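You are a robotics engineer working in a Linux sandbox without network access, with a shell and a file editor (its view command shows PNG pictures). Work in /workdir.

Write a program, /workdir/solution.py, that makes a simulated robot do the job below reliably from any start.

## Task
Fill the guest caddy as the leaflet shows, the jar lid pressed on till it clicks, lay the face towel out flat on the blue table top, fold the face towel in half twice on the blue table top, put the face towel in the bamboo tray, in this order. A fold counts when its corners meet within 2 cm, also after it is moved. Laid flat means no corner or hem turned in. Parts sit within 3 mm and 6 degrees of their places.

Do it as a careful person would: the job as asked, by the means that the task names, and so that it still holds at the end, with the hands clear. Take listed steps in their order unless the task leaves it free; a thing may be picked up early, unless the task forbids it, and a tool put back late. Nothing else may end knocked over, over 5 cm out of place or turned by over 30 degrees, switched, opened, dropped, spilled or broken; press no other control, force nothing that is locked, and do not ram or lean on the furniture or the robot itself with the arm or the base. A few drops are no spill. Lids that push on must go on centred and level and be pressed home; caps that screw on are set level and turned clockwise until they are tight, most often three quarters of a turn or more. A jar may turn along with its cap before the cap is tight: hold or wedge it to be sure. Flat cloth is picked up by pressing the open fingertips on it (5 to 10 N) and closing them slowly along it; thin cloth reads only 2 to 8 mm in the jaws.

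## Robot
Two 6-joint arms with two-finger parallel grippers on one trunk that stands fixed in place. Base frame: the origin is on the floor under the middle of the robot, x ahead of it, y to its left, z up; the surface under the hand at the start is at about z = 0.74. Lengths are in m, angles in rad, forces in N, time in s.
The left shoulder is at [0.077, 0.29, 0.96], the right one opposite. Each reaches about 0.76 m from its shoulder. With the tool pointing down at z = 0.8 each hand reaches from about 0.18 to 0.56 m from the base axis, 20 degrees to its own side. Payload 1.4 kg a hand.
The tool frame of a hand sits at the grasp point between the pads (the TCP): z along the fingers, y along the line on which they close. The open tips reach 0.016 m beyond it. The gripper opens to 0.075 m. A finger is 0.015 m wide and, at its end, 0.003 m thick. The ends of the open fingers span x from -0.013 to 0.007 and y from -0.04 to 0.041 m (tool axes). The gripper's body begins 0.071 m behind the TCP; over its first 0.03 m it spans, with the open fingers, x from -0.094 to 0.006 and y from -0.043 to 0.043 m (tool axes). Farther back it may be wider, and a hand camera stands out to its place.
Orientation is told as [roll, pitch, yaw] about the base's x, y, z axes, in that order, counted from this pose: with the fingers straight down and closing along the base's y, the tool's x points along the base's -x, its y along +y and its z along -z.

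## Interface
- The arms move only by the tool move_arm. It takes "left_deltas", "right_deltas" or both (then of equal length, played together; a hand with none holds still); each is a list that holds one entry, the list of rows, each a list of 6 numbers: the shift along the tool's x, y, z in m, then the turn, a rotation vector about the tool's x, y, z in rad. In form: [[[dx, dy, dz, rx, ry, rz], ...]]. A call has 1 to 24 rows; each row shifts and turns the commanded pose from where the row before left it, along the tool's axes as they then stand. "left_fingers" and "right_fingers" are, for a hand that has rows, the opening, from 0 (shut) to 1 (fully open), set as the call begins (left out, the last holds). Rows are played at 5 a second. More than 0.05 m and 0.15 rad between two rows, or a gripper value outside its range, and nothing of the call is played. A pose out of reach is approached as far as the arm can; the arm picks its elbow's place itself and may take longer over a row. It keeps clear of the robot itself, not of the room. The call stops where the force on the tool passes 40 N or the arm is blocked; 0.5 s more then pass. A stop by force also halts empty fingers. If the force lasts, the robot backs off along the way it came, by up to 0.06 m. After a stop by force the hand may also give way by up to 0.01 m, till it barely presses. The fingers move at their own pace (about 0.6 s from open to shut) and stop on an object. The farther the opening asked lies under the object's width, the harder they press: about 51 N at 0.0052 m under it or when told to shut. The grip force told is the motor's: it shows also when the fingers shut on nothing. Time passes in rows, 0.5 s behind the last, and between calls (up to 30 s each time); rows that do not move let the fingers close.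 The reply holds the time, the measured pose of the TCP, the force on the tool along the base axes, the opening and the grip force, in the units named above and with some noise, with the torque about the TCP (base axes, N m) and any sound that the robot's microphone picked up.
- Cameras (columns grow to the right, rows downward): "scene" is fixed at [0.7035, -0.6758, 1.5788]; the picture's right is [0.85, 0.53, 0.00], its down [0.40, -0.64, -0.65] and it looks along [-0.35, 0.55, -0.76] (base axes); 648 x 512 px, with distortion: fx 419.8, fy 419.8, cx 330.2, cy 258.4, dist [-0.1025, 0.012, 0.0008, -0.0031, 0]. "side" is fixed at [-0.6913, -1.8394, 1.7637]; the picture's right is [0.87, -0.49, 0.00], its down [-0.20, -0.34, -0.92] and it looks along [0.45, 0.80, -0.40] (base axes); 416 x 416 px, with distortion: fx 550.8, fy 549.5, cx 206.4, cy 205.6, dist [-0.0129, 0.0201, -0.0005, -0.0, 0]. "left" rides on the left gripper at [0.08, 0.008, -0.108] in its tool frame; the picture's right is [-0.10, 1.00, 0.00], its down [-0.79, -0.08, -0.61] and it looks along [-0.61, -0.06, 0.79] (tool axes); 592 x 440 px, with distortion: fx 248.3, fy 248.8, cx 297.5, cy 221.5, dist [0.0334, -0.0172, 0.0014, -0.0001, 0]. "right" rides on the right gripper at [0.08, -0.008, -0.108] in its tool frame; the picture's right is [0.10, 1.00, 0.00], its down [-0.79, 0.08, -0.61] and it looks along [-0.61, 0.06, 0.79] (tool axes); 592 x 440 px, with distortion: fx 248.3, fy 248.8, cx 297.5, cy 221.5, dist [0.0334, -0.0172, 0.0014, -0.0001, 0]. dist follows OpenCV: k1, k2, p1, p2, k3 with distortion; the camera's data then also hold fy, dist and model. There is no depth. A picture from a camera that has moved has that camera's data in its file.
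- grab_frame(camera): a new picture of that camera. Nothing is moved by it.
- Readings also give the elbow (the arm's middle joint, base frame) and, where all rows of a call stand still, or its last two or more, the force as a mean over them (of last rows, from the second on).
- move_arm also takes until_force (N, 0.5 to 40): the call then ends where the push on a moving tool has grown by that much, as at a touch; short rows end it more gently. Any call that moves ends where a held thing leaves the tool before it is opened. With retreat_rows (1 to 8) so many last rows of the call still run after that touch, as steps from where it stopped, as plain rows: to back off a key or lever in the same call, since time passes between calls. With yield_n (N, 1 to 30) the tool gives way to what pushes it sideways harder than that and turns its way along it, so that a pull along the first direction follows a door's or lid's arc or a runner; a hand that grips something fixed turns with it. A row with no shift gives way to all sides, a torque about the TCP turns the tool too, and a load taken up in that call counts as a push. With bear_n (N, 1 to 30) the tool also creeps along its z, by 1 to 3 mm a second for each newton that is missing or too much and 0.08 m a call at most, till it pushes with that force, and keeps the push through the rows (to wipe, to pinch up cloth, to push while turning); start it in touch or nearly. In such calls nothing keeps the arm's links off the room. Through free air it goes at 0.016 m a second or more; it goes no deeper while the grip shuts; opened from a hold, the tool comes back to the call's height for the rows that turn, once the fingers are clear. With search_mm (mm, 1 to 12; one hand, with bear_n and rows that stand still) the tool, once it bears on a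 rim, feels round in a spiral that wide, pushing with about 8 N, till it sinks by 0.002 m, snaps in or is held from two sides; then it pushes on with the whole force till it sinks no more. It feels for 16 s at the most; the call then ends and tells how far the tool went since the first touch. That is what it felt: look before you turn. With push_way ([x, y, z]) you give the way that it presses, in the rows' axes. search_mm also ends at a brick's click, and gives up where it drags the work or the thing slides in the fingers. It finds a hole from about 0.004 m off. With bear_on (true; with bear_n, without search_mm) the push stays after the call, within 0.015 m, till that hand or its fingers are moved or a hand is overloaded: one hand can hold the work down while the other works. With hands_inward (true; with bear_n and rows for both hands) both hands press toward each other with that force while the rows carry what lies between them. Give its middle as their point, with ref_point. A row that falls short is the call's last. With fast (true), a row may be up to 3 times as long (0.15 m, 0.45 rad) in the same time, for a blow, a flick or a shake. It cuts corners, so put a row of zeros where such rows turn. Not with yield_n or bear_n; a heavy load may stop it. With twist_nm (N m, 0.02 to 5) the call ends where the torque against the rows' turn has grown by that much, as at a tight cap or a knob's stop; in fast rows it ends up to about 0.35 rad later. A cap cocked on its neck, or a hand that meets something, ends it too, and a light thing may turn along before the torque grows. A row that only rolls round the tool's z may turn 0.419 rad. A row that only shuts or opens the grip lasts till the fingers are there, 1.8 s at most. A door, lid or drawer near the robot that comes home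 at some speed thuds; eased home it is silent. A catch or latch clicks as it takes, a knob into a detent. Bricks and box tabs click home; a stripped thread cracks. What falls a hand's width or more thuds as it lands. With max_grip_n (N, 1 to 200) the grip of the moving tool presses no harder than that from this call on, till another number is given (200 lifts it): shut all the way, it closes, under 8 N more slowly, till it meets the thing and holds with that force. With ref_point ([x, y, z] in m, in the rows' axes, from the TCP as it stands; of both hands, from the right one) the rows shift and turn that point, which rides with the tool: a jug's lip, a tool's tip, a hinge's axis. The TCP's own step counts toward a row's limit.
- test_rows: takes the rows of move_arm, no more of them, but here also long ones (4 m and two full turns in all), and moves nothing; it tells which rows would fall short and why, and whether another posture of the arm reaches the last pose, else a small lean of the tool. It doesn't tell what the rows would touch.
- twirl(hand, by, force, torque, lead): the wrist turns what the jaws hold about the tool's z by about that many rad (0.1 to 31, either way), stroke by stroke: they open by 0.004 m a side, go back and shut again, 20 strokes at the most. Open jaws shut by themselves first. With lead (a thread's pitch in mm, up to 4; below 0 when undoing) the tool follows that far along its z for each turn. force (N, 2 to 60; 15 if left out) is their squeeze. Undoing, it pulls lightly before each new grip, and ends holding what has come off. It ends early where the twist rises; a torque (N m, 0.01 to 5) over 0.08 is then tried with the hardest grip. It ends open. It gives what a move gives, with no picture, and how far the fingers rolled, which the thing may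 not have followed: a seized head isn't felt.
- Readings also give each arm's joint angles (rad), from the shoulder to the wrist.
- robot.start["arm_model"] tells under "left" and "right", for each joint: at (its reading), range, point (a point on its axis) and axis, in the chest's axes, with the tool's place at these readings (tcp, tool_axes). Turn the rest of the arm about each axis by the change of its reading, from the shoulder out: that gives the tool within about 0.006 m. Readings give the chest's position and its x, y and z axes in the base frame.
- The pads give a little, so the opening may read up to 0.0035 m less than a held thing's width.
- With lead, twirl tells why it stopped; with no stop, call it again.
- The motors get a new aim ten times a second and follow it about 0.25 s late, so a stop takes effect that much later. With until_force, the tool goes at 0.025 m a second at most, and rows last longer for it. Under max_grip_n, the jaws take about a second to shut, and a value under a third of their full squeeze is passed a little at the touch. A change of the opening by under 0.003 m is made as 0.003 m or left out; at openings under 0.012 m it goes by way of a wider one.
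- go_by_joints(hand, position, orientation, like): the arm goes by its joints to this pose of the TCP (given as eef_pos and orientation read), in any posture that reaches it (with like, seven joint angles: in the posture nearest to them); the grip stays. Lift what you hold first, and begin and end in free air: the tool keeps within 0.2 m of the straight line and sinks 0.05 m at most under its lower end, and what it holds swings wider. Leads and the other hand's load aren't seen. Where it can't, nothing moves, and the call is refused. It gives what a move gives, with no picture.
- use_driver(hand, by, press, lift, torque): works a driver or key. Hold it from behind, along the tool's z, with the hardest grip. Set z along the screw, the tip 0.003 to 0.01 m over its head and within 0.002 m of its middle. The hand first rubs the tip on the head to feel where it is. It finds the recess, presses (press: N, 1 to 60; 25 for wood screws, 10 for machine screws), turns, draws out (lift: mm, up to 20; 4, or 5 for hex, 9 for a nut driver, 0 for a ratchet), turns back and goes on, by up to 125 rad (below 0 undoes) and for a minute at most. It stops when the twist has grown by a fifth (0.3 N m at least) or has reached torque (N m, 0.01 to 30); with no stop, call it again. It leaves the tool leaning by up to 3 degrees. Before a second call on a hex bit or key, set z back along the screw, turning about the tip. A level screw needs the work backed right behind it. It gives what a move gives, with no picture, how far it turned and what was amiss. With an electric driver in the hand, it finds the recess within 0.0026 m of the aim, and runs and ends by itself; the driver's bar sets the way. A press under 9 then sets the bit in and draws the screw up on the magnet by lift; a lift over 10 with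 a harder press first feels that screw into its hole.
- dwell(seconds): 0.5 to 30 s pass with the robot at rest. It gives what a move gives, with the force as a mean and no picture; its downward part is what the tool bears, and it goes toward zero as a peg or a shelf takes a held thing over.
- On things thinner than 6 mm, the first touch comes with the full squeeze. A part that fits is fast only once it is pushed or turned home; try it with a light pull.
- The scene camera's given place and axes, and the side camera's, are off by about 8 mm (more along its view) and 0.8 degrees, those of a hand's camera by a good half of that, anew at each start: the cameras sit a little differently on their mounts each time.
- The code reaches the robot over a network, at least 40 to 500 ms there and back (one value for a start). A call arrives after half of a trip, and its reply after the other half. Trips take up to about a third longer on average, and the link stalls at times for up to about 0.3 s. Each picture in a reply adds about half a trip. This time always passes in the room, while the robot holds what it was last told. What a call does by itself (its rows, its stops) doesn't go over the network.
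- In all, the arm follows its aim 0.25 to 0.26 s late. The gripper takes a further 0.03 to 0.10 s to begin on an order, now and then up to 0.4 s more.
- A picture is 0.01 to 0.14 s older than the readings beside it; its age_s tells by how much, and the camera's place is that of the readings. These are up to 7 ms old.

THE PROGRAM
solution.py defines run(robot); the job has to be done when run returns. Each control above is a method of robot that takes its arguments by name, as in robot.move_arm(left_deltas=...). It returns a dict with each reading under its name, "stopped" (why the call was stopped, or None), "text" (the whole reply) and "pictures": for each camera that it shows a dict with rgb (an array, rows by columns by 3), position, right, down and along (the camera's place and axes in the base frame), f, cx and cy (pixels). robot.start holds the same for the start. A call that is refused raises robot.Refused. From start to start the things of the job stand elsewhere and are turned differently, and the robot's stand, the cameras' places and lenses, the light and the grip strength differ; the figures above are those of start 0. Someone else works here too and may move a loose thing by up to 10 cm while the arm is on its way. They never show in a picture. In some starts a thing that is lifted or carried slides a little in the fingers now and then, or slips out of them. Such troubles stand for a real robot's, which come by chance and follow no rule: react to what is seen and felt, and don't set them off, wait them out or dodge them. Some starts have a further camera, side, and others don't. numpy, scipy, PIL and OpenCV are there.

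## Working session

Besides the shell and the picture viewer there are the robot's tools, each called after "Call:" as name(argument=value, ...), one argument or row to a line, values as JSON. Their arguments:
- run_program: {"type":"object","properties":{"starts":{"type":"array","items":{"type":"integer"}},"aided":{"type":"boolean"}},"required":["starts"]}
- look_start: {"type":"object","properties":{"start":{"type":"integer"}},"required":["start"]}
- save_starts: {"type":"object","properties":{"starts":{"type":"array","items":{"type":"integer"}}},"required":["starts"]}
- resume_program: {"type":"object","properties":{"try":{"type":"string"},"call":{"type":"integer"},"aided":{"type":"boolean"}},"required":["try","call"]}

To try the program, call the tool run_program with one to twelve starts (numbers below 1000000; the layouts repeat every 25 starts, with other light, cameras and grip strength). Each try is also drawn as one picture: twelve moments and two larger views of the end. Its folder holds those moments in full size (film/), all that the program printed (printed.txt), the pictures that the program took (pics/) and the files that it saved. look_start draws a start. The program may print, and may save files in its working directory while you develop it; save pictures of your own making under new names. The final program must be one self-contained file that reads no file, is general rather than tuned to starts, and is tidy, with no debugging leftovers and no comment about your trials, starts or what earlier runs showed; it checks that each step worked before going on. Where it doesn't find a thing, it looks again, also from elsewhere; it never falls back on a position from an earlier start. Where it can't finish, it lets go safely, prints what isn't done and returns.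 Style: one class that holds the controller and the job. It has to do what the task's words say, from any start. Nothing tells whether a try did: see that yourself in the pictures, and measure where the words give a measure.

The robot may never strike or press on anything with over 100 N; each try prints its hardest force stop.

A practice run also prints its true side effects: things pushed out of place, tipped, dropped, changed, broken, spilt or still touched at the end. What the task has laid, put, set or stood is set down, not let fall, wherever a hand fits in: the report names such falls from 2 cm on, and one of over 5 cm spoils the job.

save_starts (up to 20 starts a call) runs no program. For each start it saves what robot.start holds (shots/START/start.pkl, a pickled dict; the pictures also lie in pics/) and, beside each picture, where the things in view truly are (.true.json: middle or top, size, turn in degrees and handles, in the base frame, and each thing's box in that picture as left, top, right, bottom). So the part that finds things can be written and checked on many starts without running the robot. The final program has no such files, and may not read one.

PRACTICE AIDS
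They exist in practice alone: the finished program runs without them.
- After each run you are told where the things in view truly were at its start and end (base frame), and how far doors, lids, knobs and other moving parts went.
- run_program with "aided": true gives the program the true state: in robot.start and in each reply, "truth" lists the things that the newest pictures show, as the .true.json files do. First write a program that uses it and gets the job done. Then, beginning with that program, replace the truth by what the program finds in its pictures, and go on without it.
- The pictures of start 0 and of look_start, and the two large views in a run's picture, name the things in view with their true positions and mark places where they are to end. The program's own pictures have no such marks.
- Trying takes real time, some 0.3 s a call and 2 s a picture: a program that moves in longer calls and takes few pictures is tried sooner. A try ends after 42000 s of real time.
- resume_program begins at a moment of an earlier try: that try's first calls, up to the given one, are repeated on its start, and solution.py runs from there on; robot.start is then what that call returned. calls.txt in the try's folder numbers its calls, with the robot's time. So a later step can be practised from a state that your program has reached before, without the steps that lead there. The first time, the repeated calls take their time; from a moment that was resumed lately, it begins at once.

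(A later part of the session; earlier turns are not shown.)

```bash
cd /workdir; cat src/00_head.py src/35_cloth.py src/37_body.py src/50_core.py
```

```text
"""Fills the guest caddy, then lays the face towel flat, folds it twice and puts it in the tray.

All poses are in the base frame.  The arms' readings and the cameras' mounts are a few degrees
off, so one Kalman filter learns their errors from the outlines of the caddy and the tray; each
grasp and each insertion is then aimed from a picture taken just before it.
"""
from contextlib import suppress
from functools import partial
from itertools import permutations, product
from types import SimpleNamespace as Record

import cv2
import numpy as np
from scipy.ndimage import gaussian_filter1d, map_coordinates, maximum_filter1d
from scipy.spatial.distance import cdist
from scipy.spatial.transform import Rotation

TABLE = 0.74
SAFE = 0.885    # an empty hand with its TCP above this passes over all things
UP = np.array([0.0, 0.0, 1.0])
OPENING = 0.075
HANDS = ("left", "right")
SIDE = {"left": 1.0, "right": -1.0}
OTHER = {"left": "right", "right": "left"}


class Trouble(Exception):
    """A step that cannot be done as things stand."""


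# ---------------------------------------------------------------------------- cloth

TOWEL = 0.295           # length of a hem
CLOTH = TABLE + 0.004   # level of a single layer
LAYER = 0.006           # how much each layer adds where the cloth lies loosely
PINCH = 0.042           # opening of the fingers as they come down on cloth
INSET = 0.017           # how far inside a corner they come down
BITE = 0.017            # how much cloth the inner finger draws in as they shut across an edge
DRAG = 0.045            # how far the towel is dragged as it is laid, which unrolls its far hem
# Turns of a hand from the way that leads into a corner, each with its cost.  The surest grip
# shuts across one of the corner's edges.
TWISTS = {0.8: 0.0, -0.8: 0.0, 2.35: 0.1, -2.35: 0.1, 0.0: 0.4, np.pi: 0.4, 1.57: 0.5, -1.57: 0.5}
# After no, one and two folds: the towel's sides, by how much they may be too short and too long,
# and how far its outline may stray from them.
FOLDED = [((TOWEL, TOWEL), 0.012, 0.03, 0.012), ((TOWEL, 0.147), 0.015, 0.02, 0.016),
          ((0.15, 0.15), 0.02, 0.025, 0.02)]
PLAN = np.moveaxis(np.mgrid[0.08:0.9:0.001, -0.7:0.5:0.001], 0, -1)


def plan_map(views, images, z):
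    """The views' images laid on the level z and blended, and where any view shows that level."""
    coarse = np.dstack([PLAN[2::5, 2::5], np.full_like(PLAN[2::5, 2::5, 0], z)])
    total, weight = np.zeros((2,) + PLAN.shape[:2], np.float32)
    for view, image in zip(views, images):
        pixels, far = (cv2.resize(values.astype(np.float32), PLAN.shape[1::-1])
                       for values in (project(view, coarse), norm(coarse - view.place)))
        shown = 1 - cv2.dilate(view.own, np.ones((7, 7), np.uint8)).astype(np.float32)
        shown[:2] = shown[-2:] = shown[:, :2] = shown[:, -2:] = 0.0
        trust = sample(shown, pixels) / far ** 8
        total += trust * sample(image.astype(np.float32), pixels)
        weight += trust
    return total / np.maximum(weight, 1e-6), weight > 0


def straight_edge(before, after):
    """The ends of the longest straight line at which one map gives way to the other along x."""
    change = cv2.blur(np.roll(before, 5, 0) * np.roll(after, -5, 0), (3, 5))[:, ::4]
    points = PLAN[:, ::4][(change > 0.4) & (change == maximum_filter1d(change, 15, 0))]
    best = points[:0]
    for yaw in np.arange(-0.6, 0.6, 0.01):
        across = points @ yawed(yaw)[:2, 0]
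        counts, limits = np.histogram(across, np.arange(-0.3, 1.2, 0.004))
        mine = points[np.abs(across - limits[np.argmax(counts[1:] + counts[:-1]) + 1]) < 0.005]
        best = max(best, mine, key=len)
    if len(best) < 25:
        return None
    middle, way = line_through(best[np.argsort(best[:, 1])])
    return middle + np.percentile((best - middle) @ way, [2, 98])[:, None] * way


def cloth_outline(views, z=CLOTH):
    """The towel's outline on the table, anticlockwise and a point a millimetre, or None.

    It holds what all views agree on, which leaves out cloth that only stands in the line of
    sight.  seen tells for each point whether the views show what lies beyond it.
    """
    share, known = np.ones(PLAN.shape[:2], np.float32), np.zeros(PLAN.shape[:2], bool)
    for view in views:
        near = cv2.dilate(colour_mask(view, ["towel"]), np.ones((5, 5), np.uint8)) > 0.5
        yellow, shown = plan_map([view], [np.clip(-view.blue / 0.9, 0, 1) * near], z)
        share, known = np.where(shown, np.minimum(share, yellow), share), known | shown
    mask = cv2.GaussianBlur(share * known, (0, 0), 1.0) > 0.5
    mask = cv2.morphologyEx(mask.astype(np.uint8), cv2.MORPH_OPEN, np.ones((3, 3), np.uint8))
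    contours = cv2.findContours(mask, cv2.RETR_EXTERNAL, cv2.CHAIN_APPROX_NONE)[0]
    contour = max(contours, key=cv2.contourArea, default=None)
    if contour is None or cv2.contourArea(contour) < 1500:
        return None
    points = PLAN[0, 0] + 0.001 * gaussian_filter1d(contour[:, 0, ::-1].astype(float), 1.5, axis=0,
                                                    mode="wrap")
    area = cv2.contourArea(points.astype(np.float32), oriented=True)
    points = resampled(points if area > 0 else points[::-1], 0.001)[0]
    known = cv2.erode(known.astype(np.uint8), np.ones((9, 9), np.uint8))
    i, j = np.round((points - PLAN[0, 0]) / 0.001).astype(int).T
    return Record(points=points, seen=known[i, j] > 0, area=abs(area), middle=points.mean(0))


def line_through(points):
    """A point on the line that fits the points best, and its way from the first to the last."""
    middle = points.mean(0)
    way = np.linalg.svd(points - middle, full_matrices=False)[2][0]
    return middle, way * np.sign(way @ (points[-1] - points[0]))


def crossing(line, other):
    (p, way), (q, other_way) = line, other
    normal = turned_left(other_way)
    return p + way * ((q - p) @ normal) / (way @ normal)


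def bends(cloth, arm=18):
    """How far the outline turns to the left at each point, judged over arm millimetres."""
    ahead = np.roll(cloth.points, -arm, 0) - cloth.points
    behind = cloth.points - np.roll(cloth.points, arm, 0)
    return np.arctan2((turned_left(behind) * ahead).sum(1), (behind * ahead).sum(1))


def cloth_corners(cloth):
    """The outline's sharp corners in their order, each with the way that leads into the cloth
    and a doubt that it is a true corner which lies flat and alone."""
    turn, wide, corners = bends(cloth), bends(cloth, 45), []
    for i in np.flatnonzero((turn > 0.7) & (turn == maximum_filter1d(turn, 31, mode="wrap"))):
        around = np.arange(i - 30, i + 31) % len(turn)
        if cloth.seen[around[18:-18]].all():
            points = cloth.points[around]
            inward = unit(unit(points[0] - points[30]) + unit(points[-1] - points[30]))
            doubt = 2 * max(0.0, 1.2 - turn[i], turn[i] - 2.0) + 2 * max(0.0, 1.3 - wide[i])
            corners.append(Record(index=i, xy=points[30], inward=inward, doubt=doubt))
    return corners


def hems(cloth):
    """Pairs of corners that may be the ends of a hem, in the outline's order, the likeliest first."""
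    corners, turn, found = cloth_corners(cloth), bends(cloth), []
    for a, b in permutations(corners, 2):
        between = np.arange(a.index, a.index + (b.index - a.index) % len(turn)) % len(turn)
        inner, short = turn[between[20:-20]], TOWEL - 0.001 * len(between)
        if abs(short) < 0.07:
            doubt = (a.doubt + b.doubt + abs(short) / 0.025
                     + 2 * max(0.0, inner.max() - 0.6) + 3 * max(0.0, -inner.min() - 0.3))
            found.append(Record(ends=(a, b), doubt=doubt))
    return sorted(found, key=lambda hem: hem.doubt)


def near_corner(view, corner):
    """A sharp corner of a single layer, as a near view shows it."""
    cloth = cloth_outline([view])
    if cloth is not None:
        other = min(cloth_corners(cloth), key=lambda c: norm(c.xy - corner.xy), default=None)
        if other and norm(other.xy - corner.xy) < 0.035:
            return other.xy
        if norm(cloth.points - corner.xy).min() < 0.012:
            return corner.xy
    raise Trouble("the towel is not where it was seen")


def square_corner(view, corner, z=CLOTH):
    """Where the outermost edges of all layers would meet at a corner, as a near view shows it."""
    cloth, xy = cloth_outline([view], z), corner.xy
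    sides = unit(corner.inward + np.outer([1.0, -1.0], turned_left(corner.inward)))
    for window in (0.08, 0.06, 0.05):
        local = np.empty((0, 2)) if cloth is None else (cloth.points[cloth.seen] - xy) @ sides.T
        local = local[(np.abs(local) < window).all(1)]
        if len(local) < 50:
            raise Trouble("the towel is not where it was seen")
        xy = xy + np.percentile(local, 8, axis=0) @ sides
    return xy


def quadrangle(cloth):
    """The four straight sides that fit the outline: their corners in order, and for each corner
    how far the cloth stays away from it; misfit is how far the outline strays from the sides."""
    points = cloth.points
    corners = cv2.boxPoints(cv2.minAreaRect((points * 1000).astype(np.float32))) / 1000.0
    corners = corners[np.argsort([heading(corner - cloth.middle) for corner in corners])]
    for _ in range(3):
        ways = np.roll(corners, -1, 0) - corners
        along = ((points[:, None] - corners) * ways).sum(-1) / norm(ways) ** 2
        off = np.abs(((points[:, None] - corners) * turned_left(unit(ways))).sum(-1))
        sides = []
        for i in range(4):
            mine = (off.argmin(1) == i) & (np.abs(along[:, i] - 0.5) < 0.42) & cloth.seen
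            if mine.sum() < 30:
                return None
            sides.append(line_through(points[mine]))
        corners = np.array([crossing(sides[i - 1], sides[i]) for i in range(4)])
    corners = np.roll(corners, -np.argmin(corners @ [1.0, -1.0]), 0)
    return Record(corners=corners, sides=norm(np.roll(corners, -1, 0) - corners),
                  missing=norm(points[:, None] - corners).min(0),
                  misfit=off.min(1)[cloth.seen].max())


def corners_of(points):
    """The corners of a rectangle, each with the way that halves its angle."""
    inward = unit(unit(np.roll(points, 1, 0) - points) + unit(np.roll(points, -1, 0) - points))
    return [Record(xy=xy, inward=way) for xy, way in zip(points, inward)]


def neat_corners(cloth, folds, slack=0.0):
    """The corners, from near left by way of near right, of a towel that lies flat or is neatly
    folded so many times; else None."""
    shape, (sides, short, long, stray) = quadrangle(cloth), FOLDED[folds]
    if (shape is None or cloth.seen.mean() < 0.9 or shape.misfit > stray + slack
            or shape.missing.max() > 1.2 * stray + slack):
        return None
    extra = shape.sides - np.tile(sides, 2)
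    return shape.corners if -short - slack < extra.min() and extra.max() < long + slack else None


def swung(first, last, shares):
    """The two ends of a hem on their way from one place to another, at shares of that way."""
    (a, b), (c, d), shares = np.array(first)[:, :2], np.array(last)[:, :2], np.array(shares)
    angles = heading(b - a) + shares * wrap(heading(d - c) - heading(b - a))
    lengths = norm(b - a) + shares * (norm(d - c) - norm(b - a))
    half = (lengths / 2 * np.array([np.cos(angles), np.sin(angles)])).T
    middles = (a + b + np.outer(shares, c + d - a - b)) / 2
    return middles - half, middles + half


# ---------------------------------------------------------------------------- keeping clear

TIP = np.array([0.001, 0.0, 0.016])   # middle of the fingers' ends, in the tool frame
PAD = np.array([-0.002, 0.0, 0.016])  # where the pads take a part, at their ends


def block(x, y, z, step=0.018):
    """Points all over a box, given by its ranges."""
    lines = [np.linspace(low, high, int((high - low) / step) + 2) for low, high in (x, y, z)]
    return np.array(list(product(*lines)))


HAND_BODY = np.vstack([
    block((-0.094, 0.007), (-0.046, 0.046), (-0.1, -0.06)),
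    block((-0.076, -0.012), (-0.032, 0.032), (-0.22, -0.1), 0.03),
    block((-0.022, 0.022), (-0.03, 0.03), (-0.025, 0.0), 0.015) @ rot([0.0, 0.66, 0.0])
    + [0.08, 0.0, -0.108],
    block((0.0, 0.055), (-0.012, 0.012), (-0.145, -0.115))])
# Cuts through a finger: z, how far its front stands out along -x, and its thickness.
FINGER_CUTS = [(0.016, 0.006, 0.003), (0.008, 0.014, 0.0045), (-0.004, 0.026, 0.007),
               (-0.014, 0.037, 0.011), (-0.024, 0.048, 0.015), (-0.035, 0.062, 0.025),
               (-0.045, 0.075, 0.035), (-0.06, 0.094, 0.035)]
FINGER = np.vstack([block((-front, 0.008), (0.0, thick), (z, z), 0.01)
                    for z, front, thick in FINGER_CUTS])


def hand_points(p, axes, opening):
    finger = FINGER + [0.0, opening / 2, 0.0]
    return np.vstack([HAND_BODY, finger, finger * [1, -1, 1]]) @ axes.T + p


def hand_mask(view, opening):
    """Where the view's own hand hides the room."""
    canvas, level = np.zeros_like(view.dark), FINGER[:, 2]
    pieces = [FINGER[(level <= low[0]) & (level >= high[0])] + [0.0, opening / 2, 0.0]
              for low, high in zip(FINGER_CUTS, FINGER_CUTS[1:])]
    draw_bodies(canvas, view, pieces + [piece * [1, -1, 1] for piece in pieces]
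                + [block((-0.094, 0.007), (-0.075, 0.075), (-0.1, -0.06), 0.2)],
                view.tcp, view.tool)
    thick = cv2.morphologyEx(view.dark, cv2.MORPH_OPEN, np.ones((25, 25), np.uint8))
    thick[:len(thick) // 2] = 0
    return (cv2.dilate(canvas, np.ones((13, 13), np.uint8)) & view.dark
            | cv2.erode(canvas, np.ones((9, 9), np.uint8)) | thick)


def solid(p, axes, size, corner=0.0):
    """A box with rounded upright edges; p is the middle of its foot, size as for a shape."""
    return Record(middle=p + axes[:, 2] * size[2] / 2, axes=axes, corner=corner,
                  half=np.array([size[0] - corner, size[1] - corner, size[2] / 2]))


def solid_of(name, thing):
    size = SHAPES[name].size
    return solid(thing.p, thing.axes, size, 0.0 if SHAPES[name].period else size[0])


def gaps(points, solids):
    """The least distance from the points to each of the solids; below zero inside it."""
    least = []
    for box in solids:
        out = np.abs((points - box.middle) @ box.axes) - box.half
        aside = norm(np.maximum(out[:, :2], 0)) + np.minimum(out[:, :2].max(1), 0) - box.corner
        out = np.column_stack([aside, out[:, 2]])
        least.append((norm(np.maximum(out, 0)) + np.minimum(out.max(1), 0)).min())
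    return np.array(least or [np.inf])


def body_gap(arm, q, opening):
    """The gap between a hand and the robot's stand, its trunk and its own upper arm."""
    p, axes, joints, _ = forward(arm, q)
    upper = resampled(np.vstack([joints[0] - 0.05 * UP, joints[:3]]), 0.02, closed=False)[0]
    return min(cdist(HAND_BODY @ axes.T + p, upper).min() - 0.055,
               gaps(hand_points(p, axes, opening), [STAND, TRUNK]).min())


def arms_gap(arms, angles, opening):
    """The gap between the two arms at these joint angles."""
    balls = []
    for hand in HANDS:
        p, axes, joints, _ = forward(arms[hand], angles[hand])
        links, points = resampled(joints[1:], 0.025, closed=False)[0], hand_points(p, axes, opening)
        balls.append((np.vstack([links, points]),
                      np.repeat([0.057, 0.01], [len(links), len(points)])))
    (left, left_radii), (right, right_radii) = balls
    return (cdist(left, right) - left_radii[:, None] - right_radii).min()


STAND = solid(np.array([0.0, 0.0, 0.77]), np.eye(3), (0.166, 0.465, 0.102))
TRUNK = solid(np.array([0.0, 0.0, 0.81]), np.eye(3), (0.065, 0.065, 0.8))


def leaflet_solid(ends, table):
    """The leaflet, which leans back from a lower edge of which this much was seen.  It may go on
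    from either end, to its full width or as far as the map does not show bare table."""
    length, way = norm(ends[1] - ends[0]), unit(ends[1] - ends[0])
    more = np.arange(0.0, max(0.42 - length, 0.0) + 0.005, 0.005)[:, None]
    for i, outward in enumerate((-way, way)):
        x, y = ((ends[i] + more * outward - 0.02 * turned_left(way) - PLAN[0, 0]) / 0.001).T
        bare = map_coordinates(cv2.blur(table, (15, 15)), [x, y], order=0) > 0.6
        ends[i] += more[np.argmax(bare) if bare.any() else -1] * outward
    axes = yawed(heading(way) - np.pi / 2) @ rot([0.0, 0.63, 0.0])
    return solid(at(ends.mean(0), TABLE) + 0.03 * axes[:, 0], axes,
                 (0.03, norm(ends[1] - ends[0]) / 2 + 0.005, 0.33))


def tip_at(tip, axes):
    """The pose that puts the fingers' ends at a place."""
    return tip - axes @ TIP, axes


def raised(pose, height):
    return pose[0] + height * UP, pose[1]


def pose_of(spot):
    return tip_at(spot.tip, tool_axes(*spot.attitude))


def plan_cost(plan):
    return sum(option.cost for option in plan.values())


# ---------------------------------------------------------------------------- the controller

# What the filter holds.  For each arm: the lasting and the passing errors of its joint readings,
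# the turn and shift of its camera on the mount, and the shift of the whole arm.  Then x, y and
# yaw of the caddy and of the tray.
LASTING = {"left": np.arange(0, 6), "right": np.arange(21, 27)}
PASSING = {"left": np.arange(6, 12), "right": np.arange(27, 33)}
MOUNT = {"left": np.arange(12, 18), "right": np.arange(33, 39)}
SHIFT = {"left": np.arange(18, 21), "right": np.arange(39, 42)}
LANDMARK = {"caddy": np.arange(42, 45), "tray": np.arange(45, 48)}
PASSING_SPREAD = np.array([0.0015, 0.002, 0.002, 0.002, 0.002, 0.003])

STIFFNESS = np.array([80.0, 80.0, 80.0, 40.0, 10.0, 10.0])   # of the joints, N m per rad
LAG = np.array([0.005, 0.012, 0.008, 0.008, 0.006, 0.006])   # of a joint behind its aim, rad

# Where the hands look from at first: x, y, yaw and pitch.
LOOKOUTS = {
    "left": [(0.38, 0.26, 0.0, 0.25), (0.37, 0.42, 1.2, 0.0), (0.36, 0.2, -1.1, 0.0),
             (0.27, 0.44, 0.1, 0.0)],
    "right": [(0.29, -0.36, 0.0, 0.05), (0.39, -0.42, -0.9, 0.0), (0.38, -0.34, 0.9, 0.0),
              (0.39, -0.08, 0.8, 0.25)]}
PITCHES = (0.0, 0.15, 0.3, 0.45, 0.6, 0.7, -0.2, -0.4)


class GuestCaddyJob:
    """The robot's controller, and the job in terms of it."""

    def __init__(self, robot):
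        self.robot, self.reading = robot, robot.start
        chest = np.array(robot.start["chest position"])
        self.arms = {hand: chain(robot.start["arm_model"][hand], chest) for hand in HANDS}
        self.aims = {hand: self.angles(hand) for hand in HANDS}
        self.adrift = set()
        self.last_seen = dict(self.aims)
        self.mean, self.spread = np.zeros(48), np.zeros((48, 48))
        self.cameras, self.table = {}, {}
        for hand in HANDS:
            self.reset(LASTING[hand], [0.02, 0.02, 0.025, 0.05, 0.05, 0.05])
            self.reset(SHIFT[hand], [0.003] * 3)
            # The readings put the TCP within millimetres, so the two errors largely cancel there.
            tcp, _, *joints = forward(self.arms[hand], self.aims[hand])
            tie = np.eye(len(self.mean))
            tie[np.ix_(SHIFT[hand], LASTING[hand])] = -jacobian(tcp, *joints)[3:]
            self.spread = tie @ self.spread @ tie.T
            self.reset(PASSING[hand], PASSING_SPREAD)
            self.reset(MOUNT[hand], [0.008] * 3 + [0.005] * 3)
            view = make_view(robot.start["pictures"][hand])
            p, axes = self.read_pose(hand)
            self.cameras[hand] = ((view.place - p) @ axes, view.axes @ axes)
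            self.table[hand] = np.array([130.0, 145.0, 160.0])
        self.fingers_seen = set()
        self.things = {}
        self.held = {}
        self.table_front = self.leaflet = self.heap = None

    # ------------------------------------------------------------------------ where the arms are

    def read_pose(self, hand):
        turn = Rotation.from_euler("xyz", self.reading[hand + "_orientation"])
        return np.array(self.reading[hand + "_eef_pos"]), turn.as_matrix() @ DOWN

    def angles(self, hand, pose=None):
        """The joint angles that go with a pose as it is read, by default the present one."""
        arm = self.arms[hand]
        near = np.array(self.reading[hand + "_joint angles"])[arm.used]
        return inverse(arm, *(pose or self.read_pose(hand)), near, margin=-0.1)[0]

    def true_arm(self, hand):
        """The chain that turns the angles read into the true pose."""
        arm, shift = self.arms[hand], self.mean[SHIFT[hand]]
        zero = arm.zero - self.mean[LASTING[hand]] - self.mean[PASSING[hand]]
        return Record(**{**vars(arm), "zero": zero, "points": arm.points + shift,
                         "tcp": arm.tcp + shift})

    def pose(self, hand):
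        """The TCP and the tool's axes as they truly are."""
        return forward(self.true_arm(hand), self.angles(hand))[:2]

    def reset(self, entries, spread, mean=0.0):
        self.spread[entries, :] = self.spread[:, entries] = 0.0
        self.spread[entries, entries] = np.square(spread)
        self.mean[entries] = mean

    def learn(self, slope, before, fit):
        """Takes a fit into the filter; before is the covariance that the fit began with."""
        gain = self.spread @ slope.T @ np.linalg.inv(before)
        self.mean += gain @ fit.twist
        self.spread -= gain @ (before - fit.spread) @ gain.T
        self.spread = (self.spread + self.spread.T) / 2
        for name, entries in LANDMARK.items():
            if name in self.things:
                x, y, yaw = self.mean[entries]
                self.things[name] = Record(p=np.array([x, y, TABLE]), axes=yawed(yaw))

    def place_camera(self, view):
        """Gives a hand's view the place that its camera truly had, as far as that is known."""
        view.tcp, view.tool, *view.joints = forward(self.true_arm(view.hand), view.angles)
        (place, axes), mount = self.cameras[view.hand], self.mean[MOUNT[view.hand]]
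        view.place = view.tcp + view.tool @ (place + mount[3:])
        view.axes = axes @ rot(mount[:3]).T @ view.tool.T

    def view_slope(self, view, p, rides=False):
        """How the filter's entries turn and shift a thing at p in the view."""
        slope, hand = np.zeros((6, len(self.mean))), view.hand
        slope[:3, MOUNT[hand][:3]] = slope[3:, MOUNT[hand][3:]] = -view.tool
        slope[3:, MOUNT[hand][:3]] = skew(p - view.place) @ view.tool
        if not rides:
            slope[:, LASTING[hand]] = slope[:, PASSING[hand]] = -jacobian(p, *view.joints)
            slope[3:, SHIFT[hand]] = -np.eye(3)
        return slope

    # ------------------------------------------------------------------------ looking

    def picture(self, hand):
        """A picture from a hand; the best of a few where they come overexposed."""
        views = []
        while len(views) < 4 and all(glare(view) > 0.12 for view in views):
            views.append(make_view(self.robot.grab_frame(camera=hand)["pictures"][hand]))
        return min(views, key=glare)

    def look(self, hand):
        """A new picture from a hand, with all that it tells of the arm's errors taken in."""
        view = self.picture(hand)
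        place, axes = self.cameras[hand]
        tool = view.axes.T @ axes
        view.hand, view.angles = hand, self.angles(hand, (view.place - tool @ place, tool))
        kept = np.exp(-np.abs(view.angles - self.last_seen[hand]).max() / 0.3)
        entries = PASSING[hand]
        self.mean[entries] *= kept
        self.spread[entries, :] *= kept
        self.spread[:, entries] *= kept
        self.spread[entries, entries] += (1.05 - kept ** 2) * PASSING_SPREAD ** 2
        self.last_seen[hand] = view.angles
        self.place_camera(view)
        colour = table_colour(view)
        self.table[hand] = self.table[hand] if colour is None else colour
        balance(view, self.table[hand])
        if hand not in self.fingers_seen and self.reading[hand + "_opening"] > 0.074:
            self.see_fingers(view)
        view.own = hand_mask(view, self.reading[hand + "_opening"])
        view.landmarks = [name for name in LANDMARK if self.see_landmark(view, name)]
        return view

    def see_fingers(self, view):
        slope = self.view_slope(view, view.tcp, rides=True)
        before = slope @ self.spread @ slope.T + np.diag([0.004] * 3 + [0.0005] * 3) ** 2
        fit = fit_fingers(view, view.tcp, view.tool, before)
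        if fit.share > 0.8:
            self.learn(slope, before, fit)
            self.place_camera(view)
            self.fingers_seen.add(view.hand)

    def covered(self, view, *but):
        """Mask of what hides other things in the view: the robot and the parts."""
        things = [(name, thing.p, thing.axes) for name, thing in self.things.items()
                  if name in SEATS and name not in but and name not in self.held]
        for name, grip in self.held.items():
            if name not in but and grip.hand == view.hand:
                things.append((name, view.tcp + view.tool @ grip.p, view.tool @ grip.axes))
        return hidden_by(view, things)

    def see_landmark(self, view, name):
        """Fits the caddy or the tray where it is known to be; failing that, wherever it shows."""
        hidden, entries = self.covered(view), LANDMARK[name]
        mask = colour_mask(view, SHAPES[name].colours)
        if name in self.things:
            thing = self.things[name]
            if overlap(view, name, mask, hidden, thing.p, thing.axes)[1] < 0.3:
                return False
            self.spread[entries, entries] += np.square([0.0002, 0.0002, 0.001])
            found = locate(view, name, [self.mean[entries]], hidden)
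            if found and self.fit_landmark(view, name, hidden, found):
                return True
        found = locate(view, name, blob_seeds(view, name, hidden, on_table), hidden)
        if found is None or found.score < 0.45:
            return False
        saved = self.mean.copy(), self.spread.copy(), dict(self.things)
        yaw = wrap(heading(found.axes[:, 0]), min(SHAPES[name].period, np.pi))
        for half_turn in (0.0, np.pi)[:1 + (name == "caddy")]:
            found.axes = yawed(yaw + half_turn)
            self.reset(entries, [0.1, 0.1, 0.3], [*found.p[:2], yaw + half_turn])
            self.things[name] = found
            if self.fit_landmark(view, name, hidden, found, least=130):
                return True
        self.mean, self.spread, self.things = saved
        return False

    def fit_landmark(self, view, name, hidden, start, least=50):
        thing = self.things[name]
        slope = self.view_slope(view, thing.p)
        slope[[3, 4, 2], LANDMARK[name]] = 1.0
        before = slope @ self.spread @ slope.T + np.diag([0.001] * 3 + [0.0002] * 3) ** 2
        fit = fit_thing(view, name, thing.p, thing.axes, before, hidden, start)
        surprise = fit.twist @ np.linalg.solve(before, fit.twist)
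        if fit.share < 0.6 or fit.count < least or surprise > 60:
            return False
        self.learn(slope, before, fit)
        self.place_camera(view)
        return True
```

```bash
cd /workdir; cat src/55_move.py src/57_plan.py src/60_find.py src/65_parts.py; cat dev/xw.py dev/x6.py
```

```text
    # ------------------------------------------------------------------------ moving

    def play(self, aims, fingers=None, **options):
        """Takes the hands' aims through lists of joint angles, one row each; tells of a stop."""
        aims = {hand: np.array([self.aims[hand], *angles]) for hand, angles in aims.items()}
        while True:
            rows = {hand: self.rows(hand, angles) for hand, angles in aims.items()}
            long = np.any([(norm(r[:, :3]) > 0.048) | (norm(r[:, 3:]) > 0.145)
                           for r in rows.values()], 0)
            if not long.any():
                break
            i = np.flatnonzero(long)
            aims = {hand: np.insert(q, i + 1, (q[i] + q[i + 1]) / 2, 0) for hand, q in aims.items()}
        for hand, opening in (fingers or {}).items():
            options[hand + "_fingers"] = float(np.clip(opening / OPENING, 0.0, 1.0))
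        for first in range(0, len(long), 24):
            for hand in aims:
                options[hand + "_deltas"] = [rows[hand][first:first + 24].tolist()]
            self.reading = self.robot.move_arm(**options)
            stop = self.reading["stopped"] or next(
                (key for key in self.reading if "out of reach" in key), None)
            for hand in aims:
                self.aims[hand] = aims[hand][:first + 25][-1]
                if stop or "bear_n" in options:
                    self.aims[hand] = self.angles(hand)
                    self.adrift.add(hand)
            if stop:
                break
        return stop

    def rows(self, hand, angles):
        poses = [forward(self.arms[hand], q)[:2] for q in angles]
        return np.array([[*(p2 - p1) @ axes1, *rotvec(axes1.T @ axes2)]
                         for (p1, axes1), (p2, axes2) in zip(poses, poses[1:])])

    def force(self, hand):
        return np.array(self.reading.get(hand + "_mean force", self.reading[hand + "_wrist_force"]))

    def route(self, hand, poses, counts):
        """Joint angles along even arcs round the shoulder through true poses, in so many steps."""
        arm, angles = self.true_arm(hand), [self.angles(hand)]
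        for (p, axes), count in zip(poses, counts):
            begin, (end, miss) = angles[-1], reach(arm, p, axes, 0.02)
            if miss > 0.004:
                raise Trouble(f"the {hand} hand cannot reach {np.round(p, 3)}")
            here, there = (forward(arm, q)[0] - arm.points[0] for q in (begin, end))
            swing = wrap(heading(there) - heading(here))
            for share in np.arange(1, count + 1) / count:
                q = begin + share * (end - begin)
                offset = yawed(share * swing) @ (here + share * (there @ yawed(swing) - here))
                angles.append(inverse(arm, arm.points[0] + offset, forward(arm, q)[1], q, 0.02)[0])
        return np.array(angles)

    def routes(self, paths, step):
        """Routes of equal length for hands that move together."""
        counts = []
        for hand, poses in paths.items():
            stops = [self.pose(hand), *poses]
            counts.append([max(1.0, norm(p2 - p1) / step, norm(rotvec(axes2 @ axes1.T)) / 0.12)
                           for (p1, axes1), (p2, axes2) in zip(stops, stops[1:])])
        counts = np.ceil(np.max(counts, 0) - 1e-3).astype(int)
        return {hand: self.route(hand, poses, counts) for hand, poses in paths.items()}

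    def move(self, paths, step=0.035, press=0.0, rest=0, **options):
        """Moves hands through their lists of true poses, ahead of the joints' friction.

        With press they then push down with that force; rest adds rows that stand still.
        """
        routes, aims = self.routes(paths, step), {}
        for hand, angles in routes.items():
            lag, aims[hand] = np.clip(self.aims[hand] - angles[0], -LAG, LAG), []
            for before, q in zip(angles, angles[1:]):
                lag = np.clip(lag + 4 * (q - before), -LAG, LAG)
                aims[hand].append(q + lag)
            if press:
                push = self.give(hand, angles[-1], -press * UP)
                aims[hand] += [aims[hand][-1] + push * share for share in (0.34, 0.67, 1.0)]
            aims[hand] += aims[hand][-1:] * rest
        stop = self.play(aims, **options)
        if not stop and not press and "bear_n" not in options:
            # After a stop the robot's aim is only roughly known; a free move shows where it is.
            for hand in self.adrift & set(paths):
                self.aims[hand] = self.aims[hand] + self.angles(hand) - routes[hand][-1]
            self.adrift -= set(paths)
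        return stop

    def give(self, hand, q, force):
        """How far the aim has to lie beyond the joints for the tool to push with a force."""
        tcp, _, *joints = forward(self.arms[hand], q)
        return force @ jacobian(tcp, *joints)[3:] / STIFFNESS

    def settle(self, hand, pose, within=0.001, tries=3):
        """Nudges a free hand till its readings put it at the pose."""
        for _ in range(tries):
            p, axes = self.pose(hand)
            if norm((pose[0] - p) * [1, 1, 0.5]) < within and norm(rotvec(pose[1] @ axes.T)) < 0.02:
                break
            q = self.angles(hand)
            wanted = inverse(self.true_arm(hand), *pose, q)[0]
            self.play({hand: [self.aims[hand] + wanted - q]})

    def go(self, hand, *poses, opening=None, **options):
        fingers = None if opening is None else {hand: opening}
        return self.move({hand: poses}, fingers=fingers, **options)

    def grip(self, openings, rows=3, **options):
        """Opens or shuts fingers while the hands stand still."""
        return self.play({hand: [self.aims[hand]] * rows for hand in openings}, openings, **options)

    # ------------------------------------------------------------------------ choosing poses

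    def solids(self, *but):
        return [solid_of(name, thing) for name, thing in self.things.items()
                if name not in but and name not in self.held] + [self.leaflet] * bool(self.leaflet)

    def reaches(self, hand, *poses, opening=OPENING):
        """Whether the arm takes these poses with something to spare."""
        arm = self.true_arm(hand)
        for p, axes in poses:
            if norm(p - 0.22 * axes[:, 2] - arm.points[1]) > 0.56:
                return False
            q, miss = reach(arm, p, axes, 0.08)
            if (miss > 5e-4 or body_gap(self.arms[hand], q, opening) < 0.0
                    or inverse(arm, p + 0.012 * unit(p - arm.points[1]), axes, q, 0.08)[1] > 5e-4):
                return False
        return True

    def room(self, hand, pose, opening, rise, solids):
        """The gap that a hand keeps on its way down to a pose; -1 where it cannot get there."""
        poses = [raised(pose, height) for height in {0.0, rise / 2, rise}]
        least = min(gaps(hand_points(*pose, opening), solids).min() for pose in poses)
        return least if least > 0 and self.reaches(hand, *poses, opening=opening) else -1.0

    def apart(self, poses, opening=OPENING):
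        return arms_gap(self.arms, {hand: reach(self.true_arm(hand), *poses[hand])[0]
                                    for hand in HANDS}, opening)

    def bearing(self, hand, p):
        return heading(at(p, 0.0) - self.arms[hand].points[0])

    def lifted(self, hand, pose, level):
        """The pose raised to a level, and drawn in or out as far as the arm needs for that."""
        p, axes = pose
        inward = unit(at(self.arms[hand].points[0] - p, 0.0))
        for pull in sorted(np.arange(-0.08, 0.2, 0.02), key=abs):
            high = at(p, max(p[2], level)) + pull * inward, axes
            if self.reaches(hand, high):
                return high
        return pose

    def leeway(self, paths, opening):
        """By how much moving hands keep farther from things than they should; below 0 if not."""
        routes = self.routes(paths, 0.02)
        arms = {hand: self.true_arm(hand) for hand in HANDS}
        angles, solids, table = {hand: self.angles(hand) for hand in HANDS}, self.solids(), []
        solids += [self.heap] if self.heap else []
        for stage in zip(*routes.values()):
            angles.update(zip(routes, stage))
            row = [[arms_gap(self.arms, angles, opening) + 0.01]]
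            for hand in routes:
                p, axes, joints, _ = forward(arms[hand], angles[hand])
                points = [hand_points(p, axes, opening)] + [
                    (np.vstack(SHAPES[name].bodies) @ grip.axes.T + grip.p) @ axes.T + p
                    for name, grip in self.held.items() if grip.hand == hand]
                row += [[body_gap(self.arms[hand], angles[hand], opening) + 0.01],
                        gaps(np.vstack(points), solids), gaps(joints[3:], solids) - 0.04]
            table.append(np.concatenate(row))
        wanted = np.minimum(0.02, np.minimum(table[0], table[-1]) - 0.004)
        return (np.array(table) - wanted).min()

    def travel(self, goals, opening=None):
        """Takes hands to their poses by the lowest way that is clear."""
        fingers = None if opening is None else dict.fromkeys(goals, opening)
        width = opening or max(self.reading[hand + "_opening"] for hand in goals)
        for _ in range(2):
            ways = []
            for level in (0.0, 0.86, 0.9, 0.95, 1.0):
                paths = {hand: [self.lifted(hand, pose, level) for pose in (self.pose(hand), goal)]
                         * (level > 0) + [goal] for hand, goal in goals.items()}
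                ways.append((self.leeway(paths, width), paths))
                if ways[-1][0] >= 0:
                    break
            leeway, paths = max(ways, key=lambda way: way[0])
            if leeway < -0.012:
                raise Trouble("no clear way for the " + " and ".join(goals) + " hand")
            stop = self.move(paths, fingers=fingers)
            if not stop or all(norm(self.pose(hand)[0] - goals[hand][0]) < 0.012 for hand in goals):
                return
            if "out of reach" not in stop:
                break
        raise Trouble(stop)

    def vantage(self, hand, points):
        """A pose from which the hand's camera shows most of the points, steeply and from near."""
        place, camera = self.cameras[hand]
        shoulder = self.arms[hand].points[0]
        facing, poses, costs = self.bearing(hand, points.mean(0)), [], []
        spots = np.array([at(shoulder + far * yawed(facing + swing)[:, 0], z) for far, swing, z in product(
            np.arange(0.2, 0.56, 0.04), (-0.6, -0.3, 0.0, 0.3, 0.6), (0.92, 0.96, 1.0, 1.04, 1.08))])
        for yaw, pitch in product(np.arange(-1.6, 1.61, 0.4), (-0.15, 0.0, 0.15, 0.3, 0.45)):
            axes = tool_axes(facing + yaw, pitch)
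            eyes = spots + axes @ place
            rays = points - eyes[:, None]
            x, y, depth = np.moveaxis(rays @ axes @ camera.T, -1, 0)
            x, y = np.abs(x) / np.maximum(depth, 0.01), y / np.maximum(depth, 0.01)
            shown = (x < 1.1) & (np.abs(y) < 0.82) & ((y < -0.15) | (x > np.minimum(0.55 + 0.75 * y, 0.8)))
            cost = 3 * (1 - shown.mean(1)) + (norm(rays[..., :2]) / -rays[..., 2]).mean(1) \
                + norm(rays).mean(1)
            poses += [(spot, axes) for spot in spots]
            costs += list(np.where(eyes[:, 0] > STAND.half[0] + 0.01, cost, np.inf))
        return next(poses[i] for i in np.argsort(costs)
                    if self.room(hand, poses[i], OPENING, 0.0, self.solids()) > 0.025)

    def rest_pose(self, hand):
        return np.array([0.29, SIDE[hand] * 0.42, 0.99]), tool_axes(SIDE[hand] * 0.3, 0.05)

    def park(self, *hands):
        """Takes empty hands out to their own sides."""
        goals = {hand: self.rest_pose(hand) for hand in hands
                 if norm(self.pose(hand)[0] - self.rest_pose(hand)[0]) > 0.03}
        if goals:
            self.travel(goals, OPENING)

    # ------------------------------------------------------------------------ finding things

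    def survey(self, hands, shift=0.0):
        """Pictures from the hands' lookouts, or from beside them."""
        views = []
        for lookouts in zip(*(LOOKOUTS[hand] for hand in hands)):
            self.travel({hand: self.lifted(hand, (at([x + 0.4 * shift, y - SIDE[hand] * shift], 0.99),
                                                  tool_axes(yaw + 4 * shift, pitch)), 0.0)
                         for hand, (x, y, yaw, pitch) in zip(hands, lookouts)}, OPENING)
            views += [self.look(hand) for hand in hands]
        for view in views:
            self.place_camera(view)
        return views

    def see_room(self, views):
        """Finds the table's front edge and the leaflet."""
        table, _ = plan_map(views, [colour_mask(view, ["table"]) for view in views], TABLE)
        white, _ = plan_map(views, [colour_mask(view, ["white"]) for view in views], TABLE)
        beyond, _ = plan_map(views, [view.light < -0.45 for view in views], TABLE)
        ahead = PLAN[..., 0] - self.things["caddy"].p[0]
        front = straight_edge(beyond * (ahead < -0.1), table)
        leaflet = straight_edge(table * (ahead > 0.0), white)
        if front is not None:
            self.table_front = front[:, 0].max()
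        if leaflet is not None:
            self.leaflet = leaflet_solid(leaflet, table)

    def see_part(self, views, name, near=None):
        """Finds a part that stands on the table, anywhere or near a place; tells if it did."""
        def allowed(x, y):
            point = np.array([[x, y, TABLE + 0.01]])
            return (0.14 < x < self.things["caddy"].p[0] + 0.2 and -0.3 < y < 0.68
                    and gaps(point, self.solids(*SHAPES)).min() > 0.0
                    and (near is None or norm(point[0, :2] - near[:2]) < 0.16))

        hidden, found = [self.covered(view, name) for view in views], []
        for view, mask in zip(views, hidden):
            thing = locate(view, name, blob_seeds(view, name, mask, allowed), mask)
            if thing and thing.score > 0.4 and all(norm(thing.p - f.p) > 0.01 for f in found):
                found.append(thing)
        for thing in found:
            seed = [*thing.p[:2], heading(thing.axes[:, 0])]
            again = [locate(view, name, [seed], mask) for view, mask in zip(views, hidden)]
            scores = [a.score if norm(a.p - thing.p) < 0.02 else 0.0 for a in again if a]
            thing.score = np.mean(sorted(scores)[-2:])
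        best = max(found, key=lambda thing: thing.score, default=None)
        if best is None or best.score < 0.55:
            return False
        self.things[name] = best
        return True

    def fit_part(self, view, name):
        """Sharpens a standing part's place by its outline in a near view."""
        thing = self.things[name]
        turn = 0.1 if SHAPES[name].period else 1e-4
        spread = np.diag([0.004, 0.004, turn, 0.004, 0.004, 0.0007]) ** 2
        fit = fit_thing(view, name, thing.p, thing.axes, spread, self.covered(view, name))
        if fit.share > 0.4:
            self.things[name] = Record(p=at(fit.p, thing.p[2]), axes=yawed(heading(fit.axes[:, 0])))
        return fit

    def find(self, names, hands=("left",)):
        """Looks for things from ever new places till all are found."""
        for shift in (0.0, 0.05, -0.05):
            views = self.survey(hands, shift)
            if "caddy" in self.things:
                if self.leaflet is None:
                    self.see_room(views)
                for name in names:
                    if name in SEATS and name not in self.things:
                        self.see_part(views, name)
            if all(name in self.things for name in names):
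                return views
        raise Trouble("cannot find the " + ", ".join(n for n in names if n not in self.things))

    # ------------------------------------------------------------------------ the caddy's parts

    def seat(self, name):
        """The pose in which a part belongs."""
        caddy, (along, height) = self.things["caddy"], SEATS[name]
        return Record(p=caddy.p + caddy.axes @ [0.0, along, height], axes=caddy.axes)

    def hold_pose(self, name, thing, yaw, pitch):
        axes = tool_axes(yaw, pitch)
        return thing.p + HOLDS[name].height * UP - axes @ PAD, axes

    def best_hold(self, name, thing, pitch, slack, but):
        """The yaw at which the left hand best gets round a part, and how good that is."""
        facing = self.bearing("left", thing.p)
        yaws = facing + np.arange(-2.0, 2.01, 0.2)
        if SHAPES[name].period:
            yaws = heading(thing.axes[:, 0]) + np.array([0.0, np.pi])
        best, solids = (-1.0, 0.0), self.solids(name, *but)
        for yaw in sorted(wrap(yaws - facing) + facing, key=lambda y: abs(y - facing / 2)):
            bias = 0.002 * abs(yaw - facing / 2)
            if best[0] > 0.014 - bias:
                break
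            room = self.room("left", self.hold_pose(name, thing, yaw, pitch),
                             HOLDS[name].width + slack, HOLDS[name].rise, solids)
            best = max(best, (min(room, 0.014) - bias, yaw))
        return best

    def plan_hold(self, name, goal):
        """The hand's pitch, its yaw at the part, and its yaw at the goal; None if none will do."""
        plans = []
        for pitch in PITCHES:
            take, yaw = self.best_hold(name, self.things[name], pitch, 0.024, ())
            put, put_yaw = self.best_hold(name, goal, pitch, 0.01, HOLDS[name].bed)
            if min(take, put) > -0.5:
                plans.append((min(take, put) + 0.2 * (take + put) - 0.008 * abs(pitch),
                              Record(pitch=pitch, yaw=yaw, put_yaw=put_yaw, take=take, put=put)))
        return max(plans, key=lambda plan: plan[0])[1] if plans else None

    def pick(self, name, goal):
        """Takes a part off the table in a hold that also suits its goal."""
        hand, hold = "left", HOLDS[name]
        opening = min(OPENING, hold.width + 0.024)
        for _ in range(5):
            if name not in self.things:
                self.find([name])
            plan, before = self.plan_hold(name, goal), self.things[name]
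            if plan is None:
                raise Trouble(f"no way to take the {name}")
            pose = self.hold_pose(name, before, plan.yaw, plan.pitch)
            self.travel({hand: raised(pose, hold.rise)}, opening)
            view = self.look(hand)
            if not self.see_part([view], name, before.p):
                del self.things[name]
                continue
            self.fit_part(view, name)
            thing = self.things[name]
            turn = wrap(heading(thing.axes[:, 0]) - heading(before.axes[:, 0]), np.pi)
            turn *= bool(SHAPES[name].period)
            if norm(thing.p - before.p) < 0.012 and abs(turn) < 0.25:
                break
        else:
            raise Trouble(f"the {name} does not stay put")
        pose = self.hold_pose(name, thing, plan.yaw + turn, plan.pitch)
        self.go(hand, raised(pose, hold.rise - 0.005), raised(pose, 0.002), step=0.015)
        self.settle(hand, pose, 0.002, 2)
        self.fit_part(self.look(hand), name)
        p, axes = self.pose(hand)
        thing = self.things[name]
        self.grip({hand: 0.0}, max_grip_n=hold.force)
        if abs(self.reading[hand + "_opening"] - hold.width + 0.001) > 0.005:
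            self.grip({hand: opening}, rows=2)
            self.go(hand, raised(pose, hold.rise), step=0.02)
            raise Trouble(f"missed the {name}")
        across = yawed(heading(axes[:, 1]) - np.pi / 2)
        middle = (thing.p + hold.height * UP - p) @ axes * [1, 0, 1]
        self.held[name] = Record(hand=hand, p=middle - hold.height * axes[2], axes=axes.T @ across,
                                 spread=np.diag([0.01, 0.04, 0.02, 0.002, 0.0007, 0.0015]) ** 2)
        stop = self.go(hand, raised(pose, hold.rise), step=0.015)
        if stop:
            raise Trouble(stop)
        return plan

    def see_held(self, view, name):
        """Fits the part in the fingers."""
        grip = self.held[name]
        turn = np.kron(np.eye(2), view.tool)
        fit = fit_thing(view, name, view.tcp + view.tool @ grip.p, view.tool @ grip.axes,
                        turn @ grip.spread @ turn.T, self.covered(view, name))
        if fit.share > 0.4:
            grip.p, grip.axes = (fit.p - view.tcp) @ view.tool, view.tool.T @ fit.axes
        return fit

    def carry_pose(self, name, goal, yaw):
        """The pose of the hand, facing about this way, that has the held part at the goal."""
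        grip = self.held[name]
        axes = goal.axes @ grip.axes.T
        turn = wrap(yaw - heading(axes[:, 1]) + np.pi / 2)
        if SHAPES[name].period:
            turn = np.pi * round(turn / np.pi)
        axes = yawed(turn) @ axes
        return goal.p - axes @ grip.p, axes

    def insert(self, name, yaw):
        """Sets the held part into its seat."""
        hand, hold = "left", HOLDS[name]
        over = hold.depth + 0.008
        self.travel({hand: raised(self.carry_pose(name, self.seat(name), yaw), over + 0.008)})
        for _ in range(2):
            self.see_held(self.look(hand), name)
            pose = self.carry_pose(name, self.seat(name), yaw)
            self.go(hand, raised(pose, over), step=0.01)
            self.settle(hand, raised(pose, over))
        self.go(hand, pose, step=0.005, press=4.0, rest=1)
        self.look(hand)
        if self.pose(hand)[0][2] - pose[0][2] > hold.depth / 2:
            self.play({hand: [self.aims[hand]] * 2}, bear_n=8.0, search_mm=5.0,
                      push_way=(-self.pose(hand)[1][2]).tolist())
            self.look(hand)
        if name == "lid":
            for force in (12.0, 22.0, 32.0):
                self.go(hand, self.pose(hand), press=force, rest=1)
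        self.go(hand, self.pose(hand))
        self.grip({hand: hold.width + 0.01}, rows=2)
        del self.held[name]
        self.things[name] = self.seat(name)
        self.go(hand, raised(self.pose(hand), hold.rise), step=0.015)
        self.look(hand)

    def fill_caddy(self):
        for name in SEATS:
            self.insert(name, self.pick(name, self.seat(name)).put_yaw)

import os, re, functools, zlib
def im(v): return (np.asarray(v) * 1000).round().astype(int).tolist()
def jaws(J): return mm([J.reading[h + '_opening'] for h in HANDS])
def tw(J):
    J.robot.grab_frame(camera='scene'); t = J.robot.thing('face towel')
    return None if t is None else np.array(t['own_corners'])
def rel(J, tag):
    c = tw(J)
    if c is None: return log(tag, 'no truth')
    d = norm(c[:, None, :2] - c[:, :2])
    log(tag, im(c), 'open', J.robot.thing('face towel')['lies_open'], 'near', im(np.sort(d, 1)[:, 1]), 'wide', im(d.max()), jaws(J), [im(J.tip(h)) for h in HANDS if J.tip(h)[2] < .795])
    return c
STEP = ['', 0]
def stage(name, tag):
    f = getattr(GuestCaddyJob, name)
    def g(J, *a, **k):
        STEP[:] = tag, 0
        if tag == 'lay': log('LAY', {h: (im(o.take.tip[:2]), o.take.attitude[:2].round(2).tolist(), o.put.attitude[:2].round(2).tolist()) for h, o in a[0].items()})
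        else: log('STEP', tag)
        try: return f(J, *a, **k)
        except Trouble as e: log('TROUBLE', tag, e); raise
        finally: rel(J, tag + '.end')
    setattr(GuestCaddyJob, name, g)
for n, t in dict(lay='lay', shake_out='shake', fold_once='f1', fold_again='f2', put_in_tray='tray', put_cloth_down='down').items(): stage(n, t)
def after(name, tags):
    f = getattr(GuestCaddyJob, name)
    def g(J, *a, **k):
        r = f(J, *a, **k); STEP[1] += 1
        if STEP[0] in tags and inspect.stack()[1].function != 'let_slip': rel(J, '%s.%s%d' % (STEP[0], name[0], STEP[1]))
        return r
    setattr(GuestCaddyJob, name, g)
after('pinch', ('lay', 'f1', 'shake')); after('scoop', ('f2', 'tray')); after('carry', ('f2', 'tray'))
def _seen(J, cl, *a):
    q = quadrangle(cl); rel(J, 'look')
    return f"neat {[n for n in range(3) if neat_corners(cl, n) is not None]} seen {cl.seen.mean():.2f} area {cl.area:.4f} " + (f"{im(q.corners)} sides {im(q.sides)} missing {im(q.missing)} misfit {im(q.misfit)}" if q else '') + f" hems {[round(float(h.doubt), 1) for h in hems(cl)[:3]]}"
spy('see_towel', _seen)
def _logged(f):
    def g(v, c, *a, **k):
        r = f(v, c, *a, **k); log('near', v.hand, im(r), im(r - c.xy)); return r
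    return g
near_corner = _logged(near_corner); square_corner = _logged(square_corner)
def start_number(robot):
    m = re.search(r'start(\d+)', os.getcwd()); log('cwd', os.getcwd())
    return int(m.group(1)) if m else zlib.crc32(repr(robot.start['left_joint angles']).encode() + repr(robot.start['right_eef_pos']).encode())
def vary(name, **k):
    log('VARIANT', name, k); setattr(GuestCaddyJob, name, functools.partialmethod(getattr(GuestCaddyJob, name), **k))
def towel_job(robot):
    J = GuestCaddyJob(robot)
    J.find(['caddy', 'tray'], HANDS)
    for n in SEATS:
        t = true_of(J, n)
        if t: J.things[n] = Record(p=t[0], axes=yawed(t[1]))
    return J
GRIPS = [(.048, .25, .25, .024), (.03, .42, .42, .016), (.036, .33, .7, .024), (.036, .33, .33, .03), (.03, .42, .7, .024)]
LOOKS = [0]; _see = GuestCaddyJob.see_towel
def limited(J, *a):
    LOOKS[0] += 1
    if LOOKS[0] > 8: raise SystemError('enough')
    return _see(J, *a)
GuestCaddyJob.see_towel = limited
def main(robot):
    n = start_number(robot); g = GRIPS[(n // 25 + n % 25) % len(GRIPS)]
    vary('fold_again', grip=g, inside=round(g[3] + .002, 3))
    J = towel_job(robot)
    J.do_towel(); J.park(*HANDS); rel(J, 'END')
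run = tapped(main)
```

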